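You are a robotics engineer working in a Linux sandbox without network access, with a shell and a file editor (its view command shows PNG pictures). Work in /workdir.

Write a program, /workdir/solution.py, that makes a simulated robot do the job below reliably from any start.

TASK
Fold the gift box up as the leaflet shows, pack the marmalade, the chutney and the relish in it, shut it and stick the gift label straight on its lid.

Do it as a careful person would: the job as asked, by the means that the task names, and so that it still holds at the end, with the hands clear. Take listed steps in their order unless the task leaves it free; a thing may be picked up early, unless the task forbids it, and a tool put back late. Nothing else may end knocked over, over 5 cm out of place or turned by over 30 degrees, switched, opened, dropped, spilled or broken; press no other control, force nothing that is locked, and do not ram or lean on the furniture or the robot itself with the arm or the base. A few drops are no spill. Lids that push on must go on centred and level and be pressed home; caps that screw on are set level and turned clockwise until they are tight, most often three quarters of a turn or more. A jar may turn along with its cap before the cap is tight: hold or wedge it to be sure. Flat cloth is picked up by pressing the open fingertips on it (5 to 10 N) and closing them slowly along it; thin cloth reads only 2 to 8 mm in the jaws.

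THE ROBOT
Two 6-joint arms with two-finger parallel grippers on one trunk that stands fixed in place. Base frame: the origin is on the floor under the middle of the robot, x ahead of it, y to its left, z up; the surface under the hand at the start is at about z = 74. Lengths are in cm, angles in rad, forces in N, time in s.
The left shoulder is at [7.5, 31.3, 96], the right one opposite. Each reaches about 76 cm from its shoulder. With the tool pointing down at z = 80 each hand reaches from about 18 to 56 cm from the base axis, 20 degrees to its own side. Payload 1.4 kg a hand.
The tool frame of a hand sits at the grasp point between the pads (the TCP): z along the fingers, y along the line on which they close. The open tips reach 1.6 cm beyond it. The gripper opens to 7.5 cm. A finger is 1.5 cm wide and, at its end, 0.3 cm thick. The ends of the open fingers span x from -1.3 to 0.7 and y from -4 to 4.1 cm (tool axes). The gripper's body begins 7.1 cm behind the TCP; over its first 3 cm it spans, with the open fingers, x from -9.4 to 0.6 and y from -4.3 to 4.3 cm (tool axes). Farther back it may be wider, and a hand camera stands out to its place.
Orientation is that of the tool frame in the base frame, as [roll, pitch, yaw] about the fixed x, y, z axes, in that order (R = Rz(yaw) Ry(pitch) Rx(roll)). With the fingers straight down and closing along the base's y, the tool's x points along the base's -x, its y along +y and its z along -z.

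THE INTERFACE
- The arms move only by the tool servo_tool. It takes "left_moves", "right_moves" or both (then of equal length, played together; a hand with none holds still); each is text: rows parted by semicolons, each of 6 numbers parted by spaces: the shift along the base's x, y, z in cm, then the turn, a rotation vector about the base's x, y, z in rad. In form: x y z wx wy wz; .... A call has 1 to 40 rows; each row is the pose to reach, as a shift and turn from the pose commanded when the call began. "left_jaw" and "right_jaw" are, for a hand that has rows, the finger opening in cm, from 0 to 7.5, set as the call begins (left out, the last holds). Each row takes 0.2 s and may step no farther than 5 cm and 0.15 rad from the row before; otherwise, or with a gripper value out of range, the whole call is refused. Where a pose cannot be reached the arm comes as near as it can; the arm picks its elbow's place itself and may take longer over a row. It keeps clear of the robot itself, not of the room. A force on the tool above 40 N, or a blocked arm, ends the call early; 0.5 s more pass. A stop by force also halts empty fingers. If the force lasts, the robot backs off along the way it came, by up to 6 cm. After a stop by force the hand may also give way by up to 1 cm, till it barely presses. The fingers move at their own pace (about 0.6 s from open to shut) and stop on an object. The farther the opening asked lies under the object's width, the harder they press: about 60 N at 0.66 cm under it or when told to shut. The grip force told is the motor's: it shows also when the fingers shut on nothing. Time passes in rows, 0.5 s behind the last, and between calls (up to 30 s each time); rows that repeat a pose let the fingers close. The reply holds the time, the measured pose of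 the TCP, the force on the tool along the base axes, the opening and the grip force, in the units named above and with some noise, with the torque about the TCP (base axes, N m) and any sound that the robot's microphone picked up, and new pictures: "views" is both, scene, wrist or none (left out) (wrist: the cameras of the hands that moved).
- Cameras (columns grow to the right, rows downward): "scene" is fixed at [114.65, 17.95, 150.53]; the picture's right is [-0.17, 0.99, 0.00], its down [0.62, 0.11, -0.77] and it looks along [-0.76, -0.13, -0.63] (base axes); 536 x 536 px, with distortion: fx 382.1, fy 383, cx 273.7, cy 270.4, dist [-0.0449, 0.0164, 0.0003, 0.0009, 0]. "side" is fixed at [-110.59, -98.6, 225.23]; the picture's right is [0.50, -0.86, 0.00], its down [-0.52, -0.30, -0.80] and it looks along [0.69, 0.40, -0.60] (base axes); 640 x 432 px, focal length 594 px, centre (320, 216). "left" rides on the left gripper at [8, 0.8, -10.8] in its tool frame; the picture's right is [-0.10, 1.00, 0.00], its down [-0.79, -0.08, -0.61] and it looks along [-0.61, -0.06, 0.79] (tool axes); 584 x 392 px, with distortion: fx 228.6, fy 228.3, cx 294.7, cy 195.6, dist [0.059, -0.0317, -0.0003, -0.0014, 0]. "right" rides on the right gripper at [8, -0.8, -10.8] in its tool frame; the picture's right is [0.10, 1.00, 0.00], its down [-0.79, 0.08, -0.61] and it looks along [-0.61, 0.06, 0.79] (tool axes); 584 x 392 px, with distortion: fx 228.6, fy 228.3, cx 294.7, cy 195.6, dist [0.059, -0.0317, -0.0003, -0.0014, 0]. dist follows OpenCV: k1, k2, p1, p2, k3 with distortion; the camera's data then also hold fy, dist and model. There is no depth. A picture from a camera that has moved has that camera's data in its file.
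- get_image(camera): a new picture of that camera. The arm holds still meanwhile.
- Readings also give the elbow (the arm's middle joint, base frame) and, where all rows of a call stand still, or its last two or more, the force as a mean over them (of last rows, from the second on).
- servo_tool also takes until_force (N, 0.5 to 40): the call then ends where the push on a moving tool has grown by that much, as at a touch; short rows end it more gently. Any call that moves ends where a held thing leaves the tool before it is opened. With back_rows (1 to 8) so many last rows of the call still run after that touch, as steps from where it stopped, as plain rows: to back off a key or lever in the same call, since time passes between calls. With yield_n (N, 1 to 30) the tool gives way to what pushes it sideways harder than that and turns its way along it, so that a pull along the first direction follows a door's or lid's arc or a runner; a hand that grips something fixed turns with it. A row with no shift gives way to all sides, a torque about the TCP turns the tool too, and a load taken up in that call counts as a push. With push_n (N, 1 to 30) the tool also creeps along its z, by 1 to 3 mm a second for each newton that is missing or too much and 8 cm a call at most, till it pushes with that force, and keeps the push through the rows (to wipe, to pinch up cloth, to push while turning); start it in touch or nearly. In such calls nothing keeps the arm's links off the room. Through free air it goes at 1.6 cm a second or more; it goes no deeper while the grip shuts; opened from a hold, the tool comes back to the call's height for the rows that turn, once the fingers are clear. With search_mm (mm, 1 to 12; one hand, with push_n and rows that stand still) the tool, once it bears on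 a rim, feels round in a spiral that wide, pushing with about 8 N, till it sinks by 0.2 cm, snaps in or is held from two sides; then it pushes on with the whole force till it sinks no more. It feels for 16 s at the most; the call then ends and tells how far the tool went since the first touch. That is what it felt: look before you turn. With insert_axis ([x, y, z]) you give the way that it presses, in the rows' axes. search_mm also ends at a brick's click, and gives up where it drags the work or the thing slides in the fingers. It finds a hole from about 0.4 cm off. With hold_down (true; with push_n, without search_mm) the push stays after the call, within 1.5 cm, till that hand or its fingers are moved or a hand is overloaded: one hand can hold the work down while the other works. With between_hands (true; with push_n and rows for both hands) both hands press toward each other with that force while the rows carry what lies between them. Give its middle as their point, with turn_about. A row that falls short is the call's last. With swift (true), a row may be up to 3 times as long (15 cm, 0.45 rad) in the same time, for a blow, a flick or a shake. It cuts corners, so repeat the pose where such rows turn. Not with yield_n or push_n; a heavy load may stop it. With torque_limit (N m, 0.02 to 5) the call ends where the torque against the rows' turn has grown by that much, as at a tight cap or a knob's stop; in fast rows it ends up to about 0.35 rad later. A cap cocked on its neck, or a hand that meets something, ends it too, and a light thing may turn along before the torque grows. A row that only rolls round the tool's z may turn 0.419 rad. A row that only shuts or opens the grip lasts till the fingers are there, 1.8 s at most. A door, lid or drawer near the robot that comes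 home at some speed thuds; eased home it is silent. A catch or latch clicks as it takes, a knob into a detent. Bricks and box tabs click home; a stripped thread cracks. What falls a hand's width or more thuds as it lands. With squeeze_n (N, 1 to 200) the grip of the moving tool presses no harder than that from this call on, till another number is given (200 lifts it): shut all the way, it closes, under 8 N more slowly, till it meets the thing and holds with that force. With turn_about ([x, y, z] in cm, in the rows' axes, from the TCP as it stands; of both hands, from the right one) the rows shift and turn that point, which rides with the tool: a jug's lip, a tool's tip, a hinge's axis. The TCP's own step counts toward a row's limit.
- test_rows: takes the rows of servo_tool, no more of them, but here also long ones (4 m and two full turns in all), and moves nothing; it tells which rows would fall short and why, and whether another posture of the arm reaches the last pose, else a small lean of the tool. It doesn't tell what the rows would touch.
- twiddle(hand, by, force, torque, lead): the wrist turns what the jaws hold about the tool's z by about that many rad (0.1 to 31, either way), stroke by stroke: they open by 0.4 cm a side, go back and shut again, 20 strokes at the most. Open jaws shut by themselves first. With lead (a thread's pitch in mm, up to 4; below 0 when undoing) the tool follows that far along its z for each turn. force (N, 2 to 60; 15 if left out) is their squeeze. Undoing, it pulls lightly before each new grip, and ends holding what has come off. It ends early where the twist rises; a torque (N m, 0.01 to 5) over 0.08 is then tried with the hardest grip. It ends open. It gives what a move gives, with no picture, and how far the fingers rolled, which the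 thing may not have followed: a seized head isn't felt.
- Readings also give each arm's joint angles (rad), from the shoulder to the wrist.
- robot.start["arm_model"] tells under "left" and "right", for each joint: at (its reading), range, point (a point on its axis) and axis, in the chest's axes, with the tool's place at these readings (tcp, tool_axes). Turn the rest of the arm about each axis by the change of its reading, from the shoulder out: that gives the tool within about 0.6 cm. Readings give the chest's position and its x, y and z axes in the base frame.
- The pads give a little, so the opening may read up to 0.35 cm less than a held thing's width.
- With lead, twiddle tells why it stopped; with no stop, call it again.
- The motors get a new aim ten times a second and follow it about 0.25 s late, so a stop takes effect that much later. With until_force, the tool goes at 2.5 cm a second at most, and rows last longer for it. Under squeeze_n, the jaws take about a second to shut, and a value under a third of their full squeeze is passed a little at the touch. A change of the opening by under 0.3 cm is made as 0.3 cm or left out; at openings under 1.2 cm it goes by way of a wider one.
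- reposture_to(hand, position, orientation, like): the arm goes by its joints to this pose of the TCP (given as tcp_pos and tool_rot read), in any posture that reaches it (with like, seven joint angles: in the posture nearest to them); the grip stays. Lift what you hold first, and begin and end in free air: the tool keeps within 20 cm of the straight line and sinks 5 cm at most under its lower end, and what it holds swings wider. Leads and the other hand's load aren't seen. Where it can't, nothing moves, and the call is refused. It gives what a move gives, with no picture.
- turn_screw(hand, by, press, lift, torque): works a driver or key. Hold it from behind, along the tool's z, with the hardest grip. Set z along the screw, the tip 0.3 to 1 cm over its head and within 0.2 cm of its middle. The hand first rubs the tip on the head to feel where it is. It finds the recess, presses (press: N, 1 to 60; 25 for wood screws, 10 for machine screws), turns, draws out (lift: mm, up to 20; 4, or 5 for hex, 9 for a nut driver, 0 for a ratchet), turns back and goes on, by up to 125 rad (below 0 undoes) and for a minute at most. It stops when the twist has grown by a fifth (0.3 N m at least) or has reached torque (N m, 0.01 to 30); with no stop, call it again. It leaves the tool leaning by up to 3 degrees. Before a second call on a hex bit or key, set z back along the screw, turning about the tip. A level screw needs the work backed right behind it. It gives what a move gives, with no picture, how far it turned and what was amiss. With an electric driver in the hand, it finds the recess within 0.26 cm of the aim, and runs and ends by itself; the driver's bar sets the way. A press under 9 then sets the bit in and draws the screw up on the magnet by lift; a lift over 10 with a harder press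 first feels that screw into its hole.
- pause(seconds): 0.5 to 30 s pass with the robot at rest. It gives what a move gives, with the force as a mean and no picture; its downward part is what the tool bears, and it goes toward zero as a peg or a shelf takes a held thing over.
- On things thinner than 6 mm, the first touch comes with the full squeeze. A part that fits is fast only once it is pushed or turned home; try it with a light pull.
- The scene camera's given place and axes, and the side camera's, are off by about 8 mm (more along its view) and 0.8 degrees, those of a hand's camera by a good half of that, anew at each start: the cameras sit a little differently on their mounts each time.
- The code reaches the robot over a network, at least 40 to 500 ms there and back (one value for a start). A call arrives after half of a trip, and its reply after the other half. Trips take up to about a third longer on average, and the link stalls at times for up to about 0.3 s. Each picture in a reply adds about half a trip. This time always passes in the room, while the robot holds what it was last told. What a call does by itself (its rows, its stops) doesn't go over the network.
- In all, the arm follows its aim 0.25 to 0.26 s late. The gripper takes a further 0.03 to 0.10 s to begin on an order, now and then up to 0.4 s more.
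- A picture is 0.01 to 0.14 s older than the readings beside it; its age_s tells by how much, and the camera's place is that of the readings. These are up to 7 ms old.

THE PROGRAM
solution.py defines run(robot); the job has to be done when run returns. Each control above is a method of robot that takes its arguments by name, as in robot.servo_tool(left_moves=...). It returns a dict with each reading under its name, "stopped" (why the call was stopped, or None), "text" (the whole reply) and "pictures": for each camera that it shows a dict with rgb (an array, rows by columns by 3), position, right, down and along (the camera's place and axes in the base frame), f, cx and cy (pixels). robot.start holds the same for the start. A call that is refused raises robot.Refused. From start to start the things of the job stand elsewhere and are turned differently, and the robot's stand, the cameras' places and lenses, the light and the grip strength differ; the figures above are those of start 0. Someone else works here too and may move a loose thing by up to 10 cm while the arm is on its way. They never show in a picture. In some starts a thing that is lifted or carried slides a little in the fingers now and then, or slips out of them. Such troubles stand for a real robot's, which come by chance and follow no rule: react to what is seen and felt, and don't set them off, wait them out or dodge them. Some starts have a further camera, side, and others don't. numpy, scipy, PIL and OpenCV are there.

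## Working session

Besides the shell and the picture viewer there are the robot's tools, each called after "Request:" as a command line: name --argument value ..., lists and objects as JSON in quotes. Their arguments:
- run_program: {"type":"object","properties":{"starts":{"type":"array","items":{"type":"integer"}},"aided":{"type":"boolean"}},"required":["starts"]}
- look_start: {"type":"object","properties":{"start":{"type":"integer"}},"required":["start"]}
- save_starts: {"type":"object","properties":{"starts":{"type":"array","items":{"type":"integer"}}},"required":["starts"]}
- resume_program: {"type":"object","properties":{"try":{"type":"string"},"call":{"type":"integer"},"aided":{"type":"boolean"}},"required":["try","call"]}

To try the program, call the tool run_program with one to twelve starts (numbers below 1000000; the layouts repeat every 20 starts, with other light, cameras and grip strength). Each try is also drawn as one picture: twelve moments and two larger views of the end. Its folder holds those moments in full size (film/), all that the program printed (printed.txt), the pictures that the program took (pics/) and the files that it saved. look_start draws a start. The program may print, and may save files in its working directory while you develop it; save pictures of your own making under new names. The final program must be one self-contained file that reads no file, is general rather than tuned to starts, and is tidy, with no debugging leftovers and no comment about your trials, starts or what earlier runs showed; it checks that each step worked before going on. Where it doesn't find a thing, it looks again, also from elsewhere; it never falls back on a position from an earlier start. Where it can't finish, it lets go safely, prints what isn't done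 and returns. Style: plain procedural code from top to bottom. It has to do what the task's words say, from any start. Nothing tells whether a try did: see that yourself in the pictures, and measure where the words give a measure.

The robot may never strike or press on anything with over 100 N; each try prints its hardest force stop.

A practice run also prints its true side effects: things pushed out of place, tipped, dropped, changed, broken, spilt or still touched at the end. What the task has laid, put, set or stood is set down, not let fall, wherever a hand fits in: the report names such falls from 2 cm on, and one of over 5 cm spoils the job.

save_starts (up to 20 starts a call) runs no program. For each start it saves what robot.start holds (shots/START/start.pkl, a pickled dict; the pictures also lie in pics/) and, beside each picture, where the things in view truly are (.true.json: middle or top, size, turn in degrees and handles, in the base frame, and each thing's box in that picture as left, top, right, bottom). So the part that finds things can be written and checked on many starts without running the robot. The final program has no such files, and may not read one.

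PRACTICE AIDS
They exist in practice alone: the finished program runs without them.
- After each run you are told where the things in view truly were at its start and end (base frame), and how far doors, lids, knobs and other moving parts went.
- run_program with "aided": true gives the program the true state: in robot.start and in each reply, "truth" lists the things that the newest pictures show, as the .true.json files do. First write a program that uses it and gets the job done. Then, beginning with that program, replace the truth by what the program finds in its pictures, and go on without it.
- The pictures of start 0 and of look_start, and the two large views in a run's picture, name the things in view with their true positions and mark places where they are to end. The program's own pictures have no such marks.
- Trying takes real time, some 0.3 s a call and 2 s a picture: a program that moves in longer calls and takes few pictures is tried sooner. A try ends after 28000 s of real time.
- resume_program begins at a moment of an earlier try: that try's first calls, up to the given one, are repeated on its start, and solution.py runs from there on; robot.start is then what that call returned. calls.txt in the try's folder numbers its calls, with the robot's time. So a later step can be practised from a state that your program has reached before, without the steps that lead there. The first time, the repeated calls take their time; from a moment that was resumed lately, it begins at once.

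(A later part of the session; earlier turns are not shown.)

```bash
cd /workdir && cat src/j_label.py src/k_job.py src/z_dbg.py
```

```text
# ---------------------------------------------------------------- the label

LABEL_SEAT = np.array([0.15, -2.2, 6.62])
PEEL_EDGE = pose(turn(EZ, np.pi), [-1.5, 0, 0])
NIPS = [(lean, flip) for lean in range(-40, 41, 10) for flip in (1, -1)]  # how the fingers may lie on the label


def label_grip(label, stance, jaw, out=0, up=0, back=0):
    """The step in which the fingers reach over the near end of a label."""
    tilt, lean, flip = stance
    frame = label @ PEEL_EDGE
    tip = apply(frame, [out, 0, up] + (1.1 + back) * folded(tilt) @ EZ)
    return Step(placed(across(frame, tilt, lean, flip), tip, pad_end(lean, flip, 0)), jaw, touch=ON_LID)


def seek_label(hand):
    for away in ([-2, 0, 18], [-4, 0, 32], [-2, 0, 18], [2, 0, 20]):
        label = S['blocks']['feeder'].pose
        views = [look_at(hand, label[:3, 3], away)]
        label, fit = find_label(views, label); log('label', fit, label[:3, 3] - TRUTH['gift label']['centre'] if TRUTH else '', (heading(label) / DEG - TRUTH['gift label']['yaw'] + 90) % 360 - 180 if TRUTH else '')
        if fit > 0.5:
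            return note_label(label)
        label, fit = find_feeder(views)
        if fit > 0.5:
            note_label(label)
    raise Trouble('the label is not to be found')


def taking_plan(hand, nip):
    """Steps that grip the label's free end and peel it off the feeder, and their cost."""
    def plan(tilt):
        grip = partial(label_grip, S['blocks']['feeder'].pose, (tilt, *nip))
        return [grip(3.5, back=4), grip(3.5), grip(0, -0.5, 3), grip(0, -1.5, 8)]
    tilts = (-38, -45, -53, -60, -68)
    return best_plans(hand, [plan(tilt) for tilt in tilts], [0.01 * tilt + 0.012 * abs(nip[0]) for tilt in tilts], 'take the label')[0]


def laying_plan(hand, nip, off=np.eye(4)):
    """Steps that set the label's far end on the lid, lay it down and let go of it, and their cost."""
    def plan(tilt):
        grip, slopes = partial(label_grip, S['box'] @ shift(LABEL_SEAT) @ inv(off), (tilt, *nip)), np.array([1, 1, 0.5, 0]) * (90 + tilt) * DEG
        return [grip(0, 5.75 * (np.cos(a) - 1), 5.75 * np.sin(a) + up) for a, up in zip(slopes, (3.5, 0, 0, 0))] + [grip(1, up=0.3), grip(1, up=0.3, out=4)]
    tilts = range(-73, -37, 7)
    return best_plans(hand, [plan(tilt) for tilt in tilts], [0.01 * tilt for tilt in tilts], 'lay the label')[0]


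def label_in_hand(hand, nip):
    """How the label lies against where it is meant to in the fingers, as the other hand's camera sees it; None if the box has been moved."""
    meant, helper = where(hand) @ inv(label_grip(np.eye(4), (-90, *nip), 0).pose), other(hand)
    for ahead, aside in [(3, 8), (6, 14), (0, 4)]:
        view = look_at(helper, meant[:3, 3], [ahead, aside * SIDE[helper], 20])
        if not box_unmoved([helper]):
            return survey([helper])
        off, fit = find_label([view._replace(pose=inv(meant) @ where(helper) @ S[helper]['mount'])], np.eye(4)); log('hover', off[:2, 3], heading(off) / DEG, fit, apply(inv(meant), TRUTH['gift label']['centre']) if TRUTH else '')
        if fit > 0.3:
            return off
    raise Trouble('the label is not in the hand')


def press_label(hand, steps):
    """The other hand presses the label on while this one lets go of it, and then all over."""
    helper = other(hand)
    holds, spare = presses(helper, [LABEL_SEAT[:2] + [0.8, 0]], [], 8, LABEL_SEAT[2])
    room = np.min([arms_slack(bodies(helper, holds), bodies(hand, step)) for step in steps], 0)
    best = np.argmin(tightness(spare) + 3 * tightness(room / 3) + 0.7 * holds.pose[:, 2, 2])
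    T = holds.pose[best]; say('press', helper, min(spare[best], room[best]), Step(T))
    if room[best] < -0.5:
        raise Trouble('the hands have no room side by side')
    travel({helper: [Step(shift(2 * EZ) @ T)]})
    move({helper: [Step(T), Step(T, force=holds.force)]}, pace=0.5); probe(helper, 'press')
    S[hand]['laden'] = False
    move({hand: steps}, pace=0.4); label_now('free')
    park(hand)
    dabs = [Step(T), Step(shift(1.8 * EZ) @ T)]
    for x, y in [(2.8, -1.7), (2.8, 1.7), (0, 1.7), (0, -1.7), (-2.8, -1.7), (-2.8, 1.7)]:
        at = shift(S['box'][:3, :3] @ [x - 0.8, y, 0]) @ T
        dabs += [Step(shift(1.8 * EZ) @ at), Step(at)] + [Step(at, force=holds.force)] * 2 + [Step(at), Step(shift(1.8 * EZ) @ at)]
    move({helper: dabs}); label_now('done')


def move_label(hand):
    if S['robot']:
        seek_label(hand)
    OFF.append(1)  # dbg
    nip = cheapest(NIPS, partial(taking_plan, hand), partial(laying_plan, hand))
    OFF.pop(); log('nip', nip)  # dbg
    steps = taking_plan(hand, nip)[0]
    travel({hand: steps})
    move({hand: steps[1:2]}, pace=0.6); probe(hand, 'at')
    set_jaw(hand, 0, 1, squeeze_n=200); probe(hand, 'shut')
    S[hand]['laden'] = True
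    move({hand: steps[2:]}, pace=0.5)
    for _ in range(3):
        carry(hand, laying_plan(hand, nip)[0][:1], 6 * EZ); label_now('above')
        if (off := label_in_hand(hand, nip) if S['robot'] else np.eye(4)) is not None:
            break
    steps = laying_plan(hand, nip, np.eye(4) if off is None else off)[0]
    move({hand: steps[:4]}, pace=0.4); probe(hand, 'laid'); label_now('laid')
    press_label(hand, steps[4:])


def label_on_lid():
    """The label's pose against its place on the lid, if the last survey shows it there."""
    seat = S['box'] @ shift(LABEL_SEAT)
    label, fit = find_label([view for view in S['views'] if view.name in SIDE], seat); log('labelled', fit, inbox(label[:3, 3]), heading(inv(S['box']) @ label) / DEG)
    return inv(seat) @ label if fit > 0.3 else None


# ---------------------------------------------------------------- finding room for each job

# What a hand does, with which further arguments, and where the box (x, y, degrees) stands well for the left hand to do it, and what that hand had best be able to do there next.
Job = namedtuple('Job', 'do hand args home then', defaults=(park,))
PLACES = np.mgrid[24:51:2, -24:25:3, -48:49:8].reshape(3, -1).T


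def either(do, home, *args):
    return [Job(do, hand, args, home) for hand in SIDE]


def rehearse(caution, *actions):
    """Tells whether there is room for some actions, by going through them in thought."""
    real = dict(S)
    S.update(deepcopy({key: real[key] for key in ('left', 'right', 'folds', 'blocks', 'tries')}), robot=None, caution=caution)
    try:
        for action in actions:
            action()
        return True
    except Trouble as trouble:
        real['why'] = str(trouble)  # dbg
        return False
    finally:
        S.clear()
        S.update(real)


def recall(job):
    """A job that has failed several times is not tried again with the same hand and the box in the same place."""
    places = [box for key, box in S['tries'] if key == job[:3]]
    S['retry'] = len(places)
    if sum(np.less(apart(box, S['box']), (3, 0.15)).all() for box in places) >= S['patience']:
        raise Trouble('a step fails again and again')


def actions(job):
    return partial(recall, job), partial(job.do, job.hand, *job.args), survey, partial(job.then, job.hand)


def box_room(poses, changes=None):
    """How far the card is from the things about it, for a stack of poses of the box."""
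    rims = [apply(frame, np.c_[corners, 0 * corners[:, 0]]) for name, frame in panel_frames({**(changes or {}), 'box': np.eye(4)}).items() for corners in [edge_samples(PANELS[name].corners, 2.5, 0, 0)[0]]]
    points = apply(poses, np.concatenate(rims))
    return np.min([block_distance(block, points).min(-1) for name, block in [*S['blocks'].items(), (None, TRUNK[0])] if name not in JARS or not packed(name)], 0)


def relocate(hand, target):
    if locked(hand) and S['folds']['lid'] < 20:
        carry_box(hand, target)
    else:
        slide_box(target)


def find_place(jobs, room, caution, count):
    """A way to move the box to where one of the jobs can be done; so many of the places with that much room are gone through."""
    here = np.array([*S['box'][:2, 3], heading(S['box']) / DEG])
    places, least = PLACES, min(room / 1.5, box_room(S['box'][None])[0] - 0.2)
    for part in (1, 0.5, 0.25, 0.75, 0.1):
        x, y, yaw = (here + part * (places - here)).T
        places = places[box_room(pose(turn(EZ, yaw * DEG), np.c_[x, y, 0 * x + TABLE])) > (room if part == 1 else least)]

    def distance(place):
        return np.linalg.norm((places - place) * [1.2, 0.5, 0.25], axis=1)
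    hands = sorted(SIDE, key=locked, reverse=True)[:max(1, sum(map(locked, SIDE)))]
    costs = np.array([distance(np.multiply(job.home, [1, SIDE[job.hand], SIDE[job.hand]])) + 0.4 * distance(here) for job in jobs])
    for n in range(min(count, costs.size)):
        row, column = np.unravel_index(costs.argmin(), costs.shape)
        job, target = jobs[row], on_table(*places[column] * [1, 1, DEG])
        costs[row] += 20 * np.exp(-distance(places[column]) / 2)
        if rehearse(caution, partial(note_box, target), survey, *actions(job)):
            for hand in hands:
                if rehearse(0, partial(relocate, hand, target)):
                    note('move %s c%.1f n%d' % (places[column], caution, n))
                    return partial(relocate, hand, target)


def next_action(ranks):
    """One of the jobs, or else a move of the box to where one can be done; a later rank of jobs is a last resort."""
    for jobs in filter(None, ranks):
        for job in jobs:
            if rehearse(0, *actions(job)):
                note('%s %s %s' % (job.do.__name__, job.hand[0], short(job.args[0]) if job.args else ''))
                recall(job)
                return job[:3], actions(job)[1]
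        log('no room:', S['why'])
        if action := find_place(jobs, 1.5, 0.8, 20) or find_place(jobs, 1.2, 0.1, 50) or find_place(jobs, 0.5, 0, 100):
            return jobs[0][:2], action


def work(ranks):
    """Takes one step toward getting a job done, and looks at the outcome. If no step is to be found, it looks again and will try what has failed before."""
    if found := next_action(ranks):
        key, action = found
        S['tries'].append((key, S['box']))
        check(sum(key == tried for tried, _ in S['tries']) < 14, 'a step has failed again and again')
        try:
            action()
        except Trouble as trouble:
            note('TROUBLE %s' % trouble)
            for hand in SIDE:
                S[hand]['laden'] = False
    else:
        S['patience'] += 3
        if S['patience'] > 13 or not S['robot']:
            raise Trouble('there is no room on the table to go on')
    survey()


# ---------------------------------------------------------------- the job

def tried(do):
    return any(key[0] == do and len(key) > 2 for key, _ in S['tries'])


def wall_jobs():
    folds, jobs = S['folds'], []
    if folds['front'] < 9 + 7 * tried(sweep_over):
        jobs += either(pinch_up, (41, 2, 5), 'front', (-6, -3, 3, 6))
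    elif S['most']['front'] < 62:
        jobs += either(sweep_over, (42, 0, -5), 'front', (-6, -3, 3, 6), 148)
    if folds['back'] < 15 and folds['tuck'] < 10 + 6 * tried(raise_back):
        jobs += either(pinch_up, (33, 0, 30), 'tuck', (-5.5, -3, 0, 3, 5.5))
    elif folds['back'] < 15:
        jobs += either(raise_back, (33, 0, 30))
    elif S['most']['back'] < 52:
        jobs += either(push_back_wall, (38, 0, 15)) + either(raise_back, (33, 0, 30))
    return jobs


def ear_jobs():
    """On walls that are held upright, an ear that stands out would keep its side from being raised."""
    ears = [(hand, hand + ear) for hand in SIDE if not locked(hand) and S['folds'][hand + ' outer'] <= 24 for ear in (' front ear', ' back ear')]
    return [Job(fold_ear, hand, (name,), (40, 0, 0)) for hand, name in ears if S['most'][name] < 72 or S['folds'][name] < 62 + 14 * locked(other(hand))]


def side_jobs():
    """A side is raised only if there is a place where it can be closed, for it is in the way of closing the other one."""
    sides = [hand for hand in SIDE if not locked(hand)]
    closing = {hand: Job(close_side, hand, (), (39, -6, 4) if len(sides) == 2 else (42, -4, -3)) for hand in sides}
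    raising = [Job(raise_side if roll(hand) < 42 else pull_side_up, hand, (), (41, -8, -3)) for hand in sides if S['folds'][hand + ' outer'] <= 24]
    yield [closing[hand] for hand in sides if S['folds'][hand + ' outer'] > 24]
    yield [job._replace(then=close_side) for job in raising]
    yield [job for job in raising if rehearse(0, partial(note_fold, job.hand + ' outer', 82), partial(work, [[closing[job.hand]]]))]


def fold_box():
    while jobs := [Job(pinch_up, hand, (hand + ' inner', (-1, 0, 1)), (34, 0, 0)) for hand in SIDE if roll(hand) < 9 and S['folds']['back'] + S['folds']['front'] < 20]:
        work([jobs])
    while not all(map(locked, SIDE)):
        if jobs := wall_jobs() or ear_jobs():
            work([jobs])
        else:
            work(side_jobs())


def pack_jars():
    for name, spot in zip(JARS, [(1.7, -4.7), (-0.7, 0), (1.7, 4.7)]):
        while not packed(name):
            work([either(pack_jar, (38, 3, 0), name, spot)])
            if S['robot']:
                seen, fit = find_jar(S['views'][:2], name, S['blocks'][name].pose[:2, 3], 3); log('seat', name, fit, inbox(seen[:3, 3]), inbox(TRUTH[name]['centre']) if name in TRUTH else '')
                if fit > 0.5:
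                    note_jar(name, seen[:2, 3])


def shut_box():
    while not shut():
        folds = S['folds']
        if folds['lid'] > 62 and folds['tuck'] > 85:
            work([either(press_lid, (38, 0, 0))])
        elif folds['tuck'] < 48 or min(folds['left wing'], folds['right wing']) < 90:
            work([either(crease_flaps, (38, 0, 0))])
        else:
            work([either(shut_lid, (40, 0, 0))])


def label_box():
    while (label := label_on_lid()) is None:
        work([either(move_label, (42, 0, -10))])
    shut_box()
    check(abs(heading(label)) < 8 * DEG, 'the label lies askew')


def run(robot):
    stages = [(find_things, 'finding the things'), (fold_box, 'folding the box'), (pack_jars, 'packing the jars'), (shut_box, 'shutting the box'), (label_box, 'sticking the label on straight')]
    begin(robot)
    try:
        while stages:
            stages[0][0]()
            del stages[0]
    except (Trouble, robot.Refused) as trouble:
        print('Not done: %s (%s).' % (', '.join(name for _, name in stages), trouble))
    for hand in SIDE:
        with suppress(Trouble, robot.Refused):
            park(hand)


import pickle, os, time
np.set_printoptions(precision=2, suppress=True, linewidth=200)
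TRUTH = {}; CALLS = [0]; REAL = {}; OFF = []; NOTES = []
LONG = {'front wall': 'front', 'back wall': 'back', 'tuck flap': 'tuck', 'lid': 'lid'}
for _s in SIDE: LONG.update({_s + ' front ear': _s + ' front ear', _s + ' back ear': _s + ' back ear', _s + ' outer wall': _s + ' outer', _s + ' wall top': _s + ' top', _s + ' inner wall': _s + ' inner', _s + ' lid wing': _s + ' wing'})
def short(n): return n if ' ' not in n else ''.join(w[0] for w in n.split())
def log(*a):
    if S['robot'] and not OFF: print(CALLS[0], *a, file=open('log.txt', 'a'))
    elif S.get('verbose'): print(*a)
def note(t):
    NOTES.append(t); log('##' if t[0] == ' ' or not S['robot'] else '## %.0fs' % S['reply']['time_s'], t)
class Spy:
    def __init__(self, robot): self.r = robot; self.start = robot.start; self.Refused = robot.Refused
    def __getattr__(self, k):
        def f(**kw):
            t0 = time.time(); r = getattr(self.r, k)(**kw); CALLS[0] += 1; REAL.setdefault(kw.get('camera', k), []).append(time.time() - t0)
            for t in r.get('truth', []) if r.get('pictures') else []: TRUTH[t['name']] = dict(t, call=CALLS[0])
            for l in r['text'].split('\n'):
                if any(w in l for w in ('out of reach', 'sound', 'heard', 'click', 'thud')) and 'can: row 1 (' not in l: log('!!', l[:170])
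            if r.get('stopped') and 'held thing' not in r['stopped']: log('!! stopped', r['stopped'][8:75], *[np.array(r[h + '_joint angles']) for h in SIDE if h in r['stopped']])
            return r
        return f
def save_state(name):
    pickle.dump(({k: v for k, v in S.items() if k not in ('robot', 'reply', 'left', 'right', 'blocks', 'tries', 'views')}, {h: dict(S[h], goal=tuple(S[h]['goal'])) for h in SIDE}, {k: tuple(b) for k, b in S['blocks'].items()}, CALLS[0]), open(name + '.pkl', 'wb'))
def load_state(robot, path):
    a, arms, blocks, CALLS[0] = pickle.load(open('/workdir/runs/' + path + '.pkl', 'rb'))
    if '/c' in path: CALLS[0] = int(path.split('/c')[1])
    S.update(a, tries=[], patience=4, views=[], robot=None, verbose=0); S['blocks'] = {k: Block(*b) for k, b in blocks.items()}
    for h in SIDE: S[h] = dict({'clicked': S['folds'][h + ' outer'] > 75}, **arms[h]); set_goal(h, Step(*arms[h]['goal']))
    if robot: S.update(robot=Spy(robot), reply=robot.start)
def true_folds(since, T=TRUTH): return {LONG[n[9:]]: t['now'] for n, t in T.items() if 'now' in t and t['call'] > since}
def true_box(T=TRUTH):
    b = T['gift box']; yaw = (b['yaw'] + 90) * DEG
    d = [(np.arctan2(t['axis'][1], t['axis'][0]) - yaw + np.pi / 4) % (np.pi / 2) - np.pi / 4 for n, t in T.items() if 'wall' in n and t['call'] == b['call']]
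    return on_table(*b['centre'][:2], yaw + np.mean(d + [0]))
def state_text(box, folds, was_box, was):
    d = inv(was_box) @ box
    return '%.0f %.0f %.0f (%.1f %.1f %.0f) ' % (*box[:2, 3], heading(box) / DEG, *d[:2, 3], heading(d) / DEG) + ' '.join('%s=%.0f(%.0f)' % (short(n), a, was[n]) for n, a in sorted(folds.items()) if abs(a - was[n]) > 3.5)
def tracked(state, fit):
    folds = dict(zip(NAMES[1:], state[3:])); T = on_table(*state[:3] * [1, 1, DEG]); text = ''
    if 'gift box' in TRUTH:
        got = true_folds(CALLS[0] - 3); d = inv(true_box()) @ T
        for sd in SIDE:
            if sd + ' top' in got and sd + ' inner' in got and abs(got[sd + ' top'] - folds[sd + ' top']) < 25: got[sd + ' inner'] += got.pop(sd + ' top') - folds[sd + ' top']
        text = ' '.join('%s=%.0f' % (short(n), a) for n, a in got.items() if abs(a - folds[n]) > 5) + (' tilt %s' % TRUTH['gift box']['tilt'] if TRUTH['gift box']['tilt'] > 1 else '')
        if np.abs(d[:2, 3]).max() > .3 or abs(heading(d)) > DEG: text += ' off %.1f %.1f %.1f' % (*d[:2, 3], heading(d) / DEG)
    note('  > q%.2f ' % fit + state_text(T, folds, S['box'], S['folds']) + (' TRUE ' + text if text else ''))
    if S['reply']['time_s'] > LIMIT or max(sum(n.startswith(w) for n in NOTES) for w in ('shut_lid', 'press_lid', 'move_label', 'crease')) > 3: raise KeyboardInterrupt
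_survey = survey
def survey(hands=tuple(SIDE)):
    _survey(hands)
    if S['robot'] and len(hands) == 2: save_state('c%d' % (CALLS[0] - 2 - len(S['cameras'])))
LIMIT = 2000


def inbox(p): return apply(inv(S['box']), p)
def descr(step):
    T = inv(S['box']) @ step.pose
    return '(%.1f %.1f %.1f z%+.0f%+.0f%+.0f x%+.0f%+.0f%+.0f)' % (*apply(T, TIP), *T[:3, 2] * 9, *T[:3, 0] * 9)
def say(tag, hand, spare, *steps): log(' ', tag, hand[0], '%.2f' % spare, *[descr(s) for s in steps])
def why(hand, step, alone=True):
    q, m = ik(hand, step.pose); a = body(hand, q, step.jaw); q2 = q + give(hand, q, step.force, step.point); b = body(hand, q2, step.jaw)
    o = {'limit%s' % q.round(1): (20 * (min(m, (q2 - Q_LOW).min(), (Q_HIGH - q2).min()) - .05) - S['caution'], 0), 'arms': (min(arms_gap(a, S[other(hand)]['body'][0]) - 1.5, arms_gap(b, S[other(hand)]['body'][1]) - 2.5), 0)}
    def put(k, g): o[k] = (g.min(), g.argmin())
    put('table', a[:, 2] - TABLE + .6 * ON_FINGER - RADII - MARGINS)
    for k, bl in S['blocks'].items(): put(k, block_distance(bl, a) - RADII - MARGINS - S['caution'])
    for k, f in panel_frames(step.folds).items(): put(k, panel_distance(k, f, a) + 9 * (k in step.touch) * ON_FINGER - RADII - MARGINS)
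    put('trunk', np.min([block_distance(bl, p) for bl in TRUNK for p in (a, b)], 0) - RADII - .8 - S['caution'])
    if alone: del o['arms']
    k = min(o, key=lambda k: o[k][0]); return '%s#%d %.2f' % (k, o[k][1], o[k][0])
def chosen(hand, plans, spares, costs, purpose):
    if not (S['robot'] and not OFF or S.get('verbose')): return
    steps, spare = plans[costs.argmin()], spares[:, costs.argmin()]
    say(purpose, hand, spare.min(), steps[1], steps[len(steps) // 2], steps[-3])
    if spare.min() < -0.4 and S.get('verbose'):
        full = np.array([[slack(hand, s, True) for s in p] for p in plans])
        for k in np.argsort(-full.min(1))[:2]: print('    step', full[k].argmin(), descr(plans[k][full[k].argmin()]), why(hand, plans[k][full[k].argmin()]))
    elif spare.min() < 0.1: log('  tight: step', spare.argmin(), 'of', len(steps), why(hand, steps[spare.argmin()]))
def probe(hand, tag=''):
    if not S['robot']: return
    r = S['reply']; g = S[hand]['goal']
    log('   ', tag, 'at', inbox(apply(where(hand), g.point)), 'lag', S['box'][:3, :3].T @ lag(hand), 'rot', (S['box'][:3, :3].T @ logrot(g.pose[:3, :3] @ where(hand)[:3, :3].T) / DEG).round(0), 'F', (S['box'][:3, :3].T @ r[hand + '_wrist_force']).round(0), 'gap', opening(hand), r[hand + '_finger_force'])
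def show(hand):
    if not S['robot']: return
    probe(hand); S['tag'] = 'show'; look('scene'); S['tag'] = None
    if TRUTH: log('     ', state_text(true_box(), true_folds(CALLS[0] - 1), S['box'], S['folds']), 'tilt', TRUTH['gift box']['tilt'])
def label_now(tag):
    if not S['robot']: return
    S['tag'] = 'show'; look('scene'); S['tag'] = None
    if TRUTH: t = TRUTH['gift label']; log(tag, CALLS[0] - t['call'], apply(inv(true_box()), t['centre']), t['yaw'] - TRUTH['gift box']['yaw'], t['tilt'], t['foot_top_z'])
_look = look
def look(name):
    v = _look(name); enc = lambda a: cv2.imencode('.png', a.astype(np.uint8), [cv2.IMWRITE_PNG_COMPRESSION, 1])[1]
    import sys
    pickle.dump(dict(view=(enc(v.rgb), v.pose, v.lens, v.dist, v.name, enc(v.clear)), call=CALLS[0], tag=S.get('tag') or sys._getframe(1).f_code.co_name, box=S['box'], folds=dict(S['folds']), q={h: true_angles(h) for h in SIDE}, gaps={h: opening(h) for h in SIDE},
                     blocks={k: tuple(b) for k, b in S['blocks'].items()}, note=NOTES[-1:], truth={n: t for n, t in TRUTH.items() if t['call'] == CALLS[0]}), open('views.pkl', 'ab'))
    return v
def wrapped(job):
    t0 = time.time()
    try: job()
    except (Trouble, KeyboardInterrupt) as e: print('GAVE UP', e, [n for n in NOTES if n[0] != ' '][-2:])
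    except Exception as e:
        import traceback; traceback.print_exc(file=open('log.txt', 'a')); print('CRASH', repr(e)[:100], traceback.extract_tb(e.__traceback__)[-1][1:3])
    print('real %.0f cpu %.0f jobs %d' % (time.time() - t0, time.process_time(), len([n for n in NOTES if n[0] != ' '])))
    log({k: (len(v), round(sum(v))) for k, v in REAL.items()})
whole_run = run
def main():
    for step in (fold_box, pack_jars, shut_box, label_box): step()
def scratch(robot, job):
    for t in robot.start.get('truth', []): TRUTH[t['name']] = dict(t, call=0)
    wrapped(lambda: job(Spy(robot)))
def resume(robot, job):
    load_state(robot, FROM); wrapped(job)
```

```bash
cd /workdir && cat src/a_kin.py src/b_box.py
```

```text
"""Folds the gift box, packs the three jars, shuts the lid and sticks the label on it."""
import re
from collections import namedtuple
from contextlib import suppress
from copy import deepcopy
from functools import lru_cache, partial
from itertools import groupby

import cv2
import numpy as np
from scipy.optimize import least_squares
from scipy.spatial.distance import cdist
from scipy.spatial.transform import Rotation

DEG = np.pi / 180
TABLE = 74.0
SIDE = {'left': 1, 'right': -1}
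EX, EY, EZ = np.eye(3)
ZERO = np.zeros(3)
S = {}  # what is known of the robot and of the things on the table


class Trouble(Exception):
    """A step could not be done."""


# ---------------------------------------------------------------- poses

def unit(v):
    return np.asarray(v, float) / np.linalg.norm(v, axis=-1, keepdims=True)


def wrap(angle):
    return (angle + np.pi) % (2 * np.pi) - np.pi


def turn(axis, angle):
    """Rotation matrix, or a stack of them, about a unit axis."""
    angle = np.asarray(angle, float)[..., None, None]
    K = np.array([[0, -axis[2], axis[1]], [axis[2], 0, -axis[0]], [-axis[1], axis[0], 0]])
    return np.eye(3) + np.sin(angle) * K + (1 - np.cos(angle)) * (K @ K)


def rotvec(v):
    return cv2.Rodrigues(np.asarray(v, float))[0]


def logrot(R):
    return Rotation.from_matrix(R).as_rotvec()


def pose(R, p):
    T = np.zeros(np.broadcast_shapes(np.shape(R)[:-2], np.shape(p)[:-1]) + (4, 4))
    T[..., :3, :3], T[..., :3, 3], T[..., 3, 3] = R, p, 1
    return T


def shift(p):
    return pose(np.eye(3), p)


def on_table(x, y, yaw):
    return pose(turn(EZ, yaw), [x, y, TABLE])


def heading(T):
    return np.arctan2(T[1, 0], T[0, 0])


def inv(T):
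    return pose(T[:3, :3].T, -T[:3, :3].T @ T[:3, 3])


def apply(T, points):
    points = np.asarray(points, float)
    if T.ndim == 2:
        return (points.reshape(-1, 3) @ T[:3, :3].T + T[:3, 3]).reshape(points.shape)
    return points @ np.swapaxes(T[..., :3, :3], -1, -2) + (T[..., None, :3, 3] if points.ndim > 1 else T[..., :3, 3])


def nudge(T, x):
    return T @ pose(rotvec(x[3:]), x[:3])


def placed(R, p, point):
    """The pose with axes R that has its own point at p."""
    return pose(R, p - R @ np.asarray(point, float))


# ---------------------------------------------------------------- the arms' kinematics

DOWN = np.diag([-1., 1., -1.])
TIP = np.array([0, 0, 1.6])
Q_LOW = np.array([-2.583, -1.536, 0.035, -1.536, 0.035, -2.059])
Q_HIGH = np.array([3.019, 2.059, 3.054, 1.536, 3.107, 2.059])
AXES = {hand: [-s * EZ, EY, EY, EY, s * EZ, -s * EX] for hand, s in SIDE.items()}
MASSES = [(1, 1.24, [0, 0, 13.2]), (2, 0.85, [12.2, 0, 5.4]), (3, 0.46, [5.8, 0, 3]), (4, 0.35, [3.5, 0, 0]), (5, 0.75, [9, 0, 0])]
STIFFNESS = np.array([8000., 8000, 8000, 1000, 1000, 1000])  # N cm per rad


def links(hand, q):
    """Frames of the six joints and of the tool."""
    places = [[6, 30 * SIDE[hand], 96], [2, 0, 0], [0, 0, 26.4], [24.5, 0, 6], [7.4, 0, 0], [0, 0, 0]]
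    frames = [S[hand]['base']]
    for j, zero in enumerate([0, 0, np.pi / 2, 0, np.pi / 2, 0]):
        frames.append(frames[-1] @ pose(turn(AXES[hand][j], q[..., j] - zero), places[j]))
    return frames[1:] + [frames[-1] @ pose(turn(EY, np.pi / 2), [16.63, 0, -4.4])]


def fk(hand, q):
    return links(hand, q)[-1]


def ik(hand, T):
    """Joint angles for tool poses, and the least margin to a limit (below 0: out of reach)."""
    s, T = SIDE[hand], inv(S[hand]['base']) @ T
    x, y, z = np.moveaxis(apply(T, [-4.4, 0, -16.63]) - [6, 30 * s, 96], -1, 0)
    yaw = np.arctan2(y, x)
    R = turn(EZ, -yaw) @ T[..., :3, :3] @ turn(EY, -np.pi / 2)
    pitch = wrap(np.arctan2(-R[..., 2, 0], R[..., 0, 0]) - np.pi / 2) + np.pi / 2
    aside = np.arcsin(np.clip(R[..., 1, 0], -1, 1))
    R = turn(EZ, -aside) @ turn(EY, -pitch) @ R
    roll = np.arctan2(R[..., 2, 1], R[..., 1, 1])
    out, up = np.hypot(x, y) - 2 - 7.4 * np.cos(pitch), z + 7.4 * np.sin(pitch)
    upper, fore, span = 26.4, np.hypot(24.5, 6), np.hypot(out, up)
    bend = np.arccos(np.clip((span ** 2 - upper ** 2 - fore ** 2) / (2 * upper * fore), -1, 1))
    shoulder = np.arctan2(out, up) - np.arctan2(fore * np.sin(bend), upper + fore * np.cos(bend))
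    elbow = bend + np.arctan2(6, 24.5)
    q = np.stack([-s * yaw, shoulder, elbow, pitch - shoulder - elbow + np.pi / 2, np.pi / 2 + s * aside, -s * roll], -1)
    return q, np.minimum(np.minimum(q - Q_LOW, Q_HIGH - q).min(-1), (upper + fore - span) / 10)


def give(hand, q, force, point):
    """How far the joints give when a point of the tool pushes with a force."""
    frames = links(hand, q)
    at = (frames[6][..., :3, :3] @ np.asarray(point)[..., None])[..., 0] + frames[6][..., :3, 3]
    torques = [(np.cross(at - T[..., :3, 3], force) * (T[..., :3, :3] @ axis)).sum(-1) for T, axis in zip(frames, AXES[hand])]
    return np.stack(torques, -1) / STIFFNESS


def gravity(hand, q):
    """Torques of the arm's own weight, in N m."""
    frames, torques = links(hand, q), np.zeros(6)
    for k, mass, middle in MASSES:
        for j in range(1, k + 1):
            axis, arm = frames[j][:3, :3] @ AXES[hand][j], apply(frames[k], middle) - frames[j][:3, 3]
            torques[j] += 0.0981 * mass * (arm[0] * axis[1] - arm[1] * axis[0])
    return torques


# ---------------------------------------------------------------- the blank
# The box's frame: x from the front wall to the back wall, y to the left, z up from the table.

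CARD = 0.28
Panel = namedtuple('Panel', 'parent hinge out corners')  # as it lies flat: a point of its crease, the way from there, its outline


def whole(half):
    return half + [(x, -y) for x, y in half[::-1] if y]


def cut_blank():
    panels = {'base': (None, (0, 0), EX, whole([(-5.65, 9.82), (5.65, 9.82)])),
              'front': ('base', (-5.65, 0), -EX, whole([(-12.1, 9.49), (-5.65, 9.49)])),
              'back': ('base', (5.65, 0), EX, whole([(5.65, 9.49), (12.13, 9.49)])),
              'lid': ('back', (12.13, 0), EX, whole([(12.13, 8.72), (23.13, 8.72)])),
              'tuck': ('lid', (23.13, 0), EX, whole([(23.13, 8.25), (26.9, 8.25), (27.9, 7.98), (28.63, 7.25), (28.9, 6.25)]))}
    ear = [(6.1, 9.49), (6.1, 14.25), (6.5, 14.67), (10.27, 14.67), (11.78, 12.1), (11.9, 9.49)]
    wing = [(12.4, 8.72), (12.85, 10.45), (13.9, 11.93), (15.4, 13.15), (17.1, 14.25), (20.42, 14.25), (22.4, 8.72)]
    for side, s in SIDE.items():
        for name, parent, x, corners in [('front ear', 'front', -5.65, [(-x, y) for x, y in ear[::-1]]), ('back ear', 'back', 5.65, ear), ('wing', 'lid', 12.13, wing),
                                         ('outer', 'base', 0, [(-5.77, 9.82), (-5.77, 16.33), (5.77, 16.33), (5.77, 9.82)]),
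                                         ('top', side + ' outer', 0, [(-5.39, 16.33), (-5.39, 17), (5.39, 17), (5.39, 16.33)]),
                                         ('inner', side + ' top', 0, [(-5.39, 17), (-5.09, 23.2), (5.09, 23.2), (5.39, 17)])]:
            panels[side + ' ' + name] = (parent, (x, s * corners[0][1]), s * EY, [(x, s * y) for x, y in corners[::s]])
    return {name: Panel(parent, np.r_[hinge, CARD / 2], out, np.array(corners)) for name, (parent, hinge, out, corners) in panels.items()}


PANELS = cut_blank()


@lru_cache(4096)
def hinged(name, degrees):
    panel = PANELS[name]
    return placed(turn([panel.out[1], -panel.out[0], 0], degrees * DEG), panel.hinge, panel.hinge)


def panel_frames(changes=None):
    """For each panel, the pose that takes it from the flat blank to where it is; changes may give other folds (degrees) and another 'box' pose."""
    folds = {**S['folds'], 'box': S['box'], **(changes or {})}
    frames = {None: folds['box']}
    for name, panel in PANELS.items():
        frames[name] = frames[panel.parent] @ hinged(name, folds[name])
    del frames[None]
    return frames


def crease(name, changes=None):
    """Frame on a panel's crease: x along the unfolded panel, y along the crease, z to the side that it folds to."""
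    panel = PANELS[name]
    return panel_frames(changes)[panel.parent] @ pose(np.array([panel.out, np.cross(EZ, panel.out), EZ]).T, panel.hinge)


def lying(least=0.97):
    """The panels that are about level."""
    return tuple(name for name, frame in panel_frames().items() if abs(frame[2, 2]) > least)


def folded(degrees):
    return turn(-EY, np.asarray(degrees) * DEG)


def edge_normals(corners):
    along = unit(np.roll(corners, -1, 0) - corners)
    return np.c_[-along[:, 1], along[:, 0]]


def outside(corners, points):
    """About how far points lie outside a convex, clockwise outline."""
    normals = edge_normals(corners)
    beyond = normals @ np.reshape(points[..., :2], (-1, 2)).T - (corners * normals).sum(1)[:, None]
    return beyond.max(0).reshape(points.shape[:-1])


def panel_length(name):
    return ((PANELS[name].corners - PANELS[name].hinge[:2]) @ PANELS[name].out[:2]).max()


def roll(side):
    """How far a side's inner wall is turned against its outer wall."""
    return S['folds'][side + ' top'] + S['folds'][side + ' inner']


def locked(side):
    return S[side]['clicked'] and S['folds'][side + ' outer'] > 75


def shut():
    return bool(S['folds']['lid'] > 78)


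def fast(name):
    """Whether a crease that is hard to see is held at a right angle by the locked sides."""
    side = name.split()[0]
    return all(map(locked, SIDE)) if name in ('front', 'back') else side in SIDE and locked(side) and name.endswith(('ear', 'top', 'inner'))


def rest_after(name, degrees):
    """Where a panel springs back to from an angle."""
    return max(S['folds'][name], 0.58 * (degrees - 14)) if degrees >= 0 else min(S['folds'][name], 0.58 * (degrees + 14))


def resistance(name, degrees, farthest=None):
    """The torque, in N cm, with which a crease resists being held at an angle, also on the way back from a farther one; it softens as it takes a set."""
    panel, rest = PANELS[name], rest_after(name, farthest or degrees)
    return np.ptp(panel.corners @ panel.out[1::-1]) * (np.interp(abs(rest), [0, 27], [0.073, 0.0125]) * (degrees - rest) + 0.08 * np.sign(degrees - (farthest or rest)))


def note_fold(name, degrees):
    S['folds'][name] = rest_after(name, degrees)


# ---------------------------------------------------------------- room to move

def balls(xs, ys, zs, radius, margin):
    return [(x, y, z, radius, margin) for x in xs for y in ys for z in zs]


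FINGER = np.array(balls([-.3, .3], [.15], [1.35], .3, .2) + balls([-1.1, -.4, .2], [.2], [.5], .4, .25) + balls([-2, -1, .1], [.35], [-.6], .5, .3)
                  + balls([-3.1, -1.6, -.1], [.5], [-1.9], .7, .4) + balls([-4.4, -2.4, -.4], [.85], [-3.3], 1, .5)
                  + balls([-6.6, -4.6, -2.6, -.7], [1.25], [-4.9], 1.3, .6) + balls([-8.2, -5.7, -3.2, -.9], [1.4], [-6.4], 1.6, .7))
PALM = np.array(balls([-8, -5.6, -3.2, -.9], [-2.9, 0, 2.9], [-7.4], 1.7, .7) + balls([-4.4], [0], [-10.5, -13.5, -16.6], 3.3, .9)
                + balls([0, 2, 4, 6], [0], [-12.4], 1.2, .9) + balls([8.6], [0], [-11.8], 2.1, .9))
WRIST = np.array([(3.7, 0, 1, 3.6, 1.2), (3.2, 0, 6.5, 3.8, 1.2), (7.4, 0, 6.5, 4.1, 1.2)])
FOREARM = np.array([(0, 0, 0, 6.5, 1.2), (4.5, 0, 5, 5.2, 1.2), (24.5, 0, 6, 4.5, 1.2)] + balls([8, 12, 16, 20], [0], [6], 3.8, 1.2))
LOAD = np.array([(-4.4, 0, -12, 3.1, 1)])  # while the hand is empty, this ball lies within it
RADII, MARGINS = np.concatenate([FINGER, FINGER, PALM, LOAD, WRIST, FOREARM])[:, 3:].T
ON_FINGER = np.arange(len(RADII)) < 2 * len(FINGER)
ON_CAMERA = 2 * len(FINGER) + len(PALM) - 1
BULKY = (RADII > 0.9) | (RADII < 0.35)
Block = namedtuple('Block', 'pose low high')
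TRUNK = [Block(np.eye(4), [-8, -43, 80], [17, 43, 86]), Block(np.eye(4), [-5, -5, 80], [5, 5, 200])]

# A tool pose, the jaws' opening, the push and the tool's point that gives it, the folds that differ there and the panels that the fingers may touch.
Step = namedtuple('Step', 'pose jaw force point folds touch', defaults=(0, ZERO, TIP, None, ()))


def other(hand):
    return 'left' if hand == 'right' else 'right'


def body(hand, q, jaw):
    """Middles of the balls that cover the arm from its elbow on."""
    frames = links(hand, q)
    finger = FINGER[:, :3] + np.multiply.outer(jaw, EY / 2)[..., None, :]
    parts = [(6, finger), (6, finger * [1, -1, 1]), (6, PALM[:, :3]), (6, [S[hand]['load']]), (3, WRIST[:, :3]), (2, FOREARM[:, :3])]
    return np.concatenate([apply(frames[k], points) for k, points in parts], -2)


def block_distance(block, points):
    points = np.moveaxis(apply(inv(block.pose), points), -1, 0)
    beyond = np.array([np.maximum(low - part, part - high) for part, low, high in zip(points, block.low, block.high)])
    return np.sqrt((np.maximum(beyond, 0) ** 2).sum(0)) + np.minimum(beyond.max(0), 0)


def panel_distance(name, frame, points):
    points = apply(inv(frame), points)
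    return np.hypot(np.maximum(outside(PANELS[name].corners, points), 0), points[..., 2] - CARD / 2) - CARD / 2


def arms_gap(middles, others):
    these = middles[..., BULKY, :]
    gaps = (cdist(others[BULKY], these.reshape(-1, 3)) - RADII[BULKY, None]).min(0)
    return (gaps.reshape(these.shape[:-1]) - RADII[BULKY]).min(-1)


def bodies(hand, step):
    """The arm's balls as they truly are and as they are commanded, and the least margin to a joint's limit."""
    q, margin = ik(hand, step.pose)
    middles = body(hand, q, step.jaw)
    q = q - S[hand]['offset'] + (give(hand, q, step.force, step.point) if np.any(step.force) else 0)
    aimed = apply(inv(S[hand]['base']), body(hand, q, step.jaw))
    return middles, aimed, np.minimum(margin, np.minimum(q - Q_LOW, Q_HIGH - q).min(-1))


def arms_slack(these, those):
    return np.minimum(arms_gap(these[0], those[0]) - 1.5, arms_gap(these[1], those[1]) - 2.5)


def card_slack(middles, frames, touch):
    gaps = [panel_distance(name, frame, middles) + (name in touch) * ON_FINGER * 9 for name, frame in frames.items()]
    return (np.min(gaps, 0) - RADII - MARGINS).min(-1)


def slack(hand, step, alone=False):
    """Room to spare, in cm, for a step or a stack of like steps; below 0 the arm is too near to something or to a limit."""
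    middles, aimed, margin = bodies(hand, step)
    gaps = np.min([middles[..., 2] - TABLE + 0.6 * ON_FINGER] + [block_distance(block, middles) - S['caution'] for block in S['blocks'].values()], 0)
    own = np.linalg.norm(aimed[..., ON_CAMERA, None, :] - aimed[..., -len(FOREARM):, :], axis=-1) - RADII[ON_CAMERA] - FOREARM[:, 3]
    borne = 1 - outside(S['table'], step.pose[..., :3, 3]) + 999 * (np.asarray(step.force)[..., 2] > -5)
    return np.min([(gaps - RADII - MARGINS).min(-1), borne, card_slack(middles, panel_frames(step.folds), step.touch), 20 * margin - 1 - S['caution'], own.min(-1) - 0.5]
                  + [(block_distance(block, points) - RADII).min(-1) - 0.8 - S['caution'] for block in TRUNK for points in (middles, aimed)]
                  + ([] if alone else [arms_slack((middles, aimed), S[other(hand)]['body'])]), 0)


def slack_of_reachable(hand, step, wanted=True, alone=False):
    spare = np.full(len(step.pose), -9.0)
    able = wanted & (ik(hand, step.pose)[1] > 0.04)
    if able.any():
        parts = [np.asarray(part)[able] if np.ndim(part) > plain else part for part, plain in zip(step, (2, 0, 1, 1))]
        spare[able] = slack(hand, Step(*parts, *step[4:]), alone)
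    return spare


def tightness(spare):
    return np.exp(-2 * np.maximum(spare, -8))


def rate(hand, plans, alone):
    """The room that each of several plans with like steps has at each step; alone leaves the other arm aside."""
    spare = [np.zeros(len(plans))]
    for steps in zip(*plans):
        stack = Step(*(np.array(part) for part in list(zip(*steps))[:4]), *steps[0][4:])
        spare.append(slack_of_reachable(hand, stack, spare[-1] > -2, alone))
    return np.array(spare[1:])


def joint_distance(a, b):
    return np.linalg.norm((a - b) * [40, 40, 35, 25, 20, 10], axis=-1)


def joint_line(a, b, spacing):
    return np.linspace(a, b, int(joint_distance(a, b) / spacing) + 2)[1:]


def find_way(hand, start, goal, jaw):
    """Joint angles to pass through on a free way: two random trees are grown till they meet, and the corners are cut."""
    def spare(q):
        return slack(hand, Step(fk(hand, q), jaw))
    ends = [(q, spare(q) - 0.15) for q in (start, goal)]

    def free(a, b):
        q = joint_line(a, b, 1.0)
        return (spare(q) >= np.min([np.minimum(room + 0.06 * joint_distance(q, end), 1.0) for end, room in ends], 0)).all()
    if free(start, goal):
        return [goal]
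    chance = np.random.default_rng(0)
    trees = [[[start]], [[goal]]]
    for count in range(3000):
        tree, far_tree = trees[count % 2], trees[1 - count % 2]
        branch = tree[chance.integers(len(tree))]
        size = chance.choice([2, 5, 10])
        T = fk(hand, branch[-1])
        q, margin = ik(hand, pose(rotvec(chance.normal(0, 0.03 * size, 3)) @ T[:3, :3], T[:3, 3] + size * (chance.normal(0, 0.7, 3) + 0.6 * EZ)))
        if margin < 0.1 or not free(branch[-1], q):
            continue
        tree.append(branch + [q])
        for far in sorted(far_tree, key=lambda far: joint_distance(far[-1], q))[:3]:
            if free(q, far[-1]):
                way = (tree[-1] + far[::-1])[::-1 if count % 2 else 1]
                short, at = [], 0
                while at < len(way) - 1:
                    at = next(k for k in range(len(way) - 1, at, -1) if k == at + 1 or free(way[at], way[k]))
                    short.append(way[at])
                return short
    raise Trouble('the %s hand finds no free way' % hand)
```

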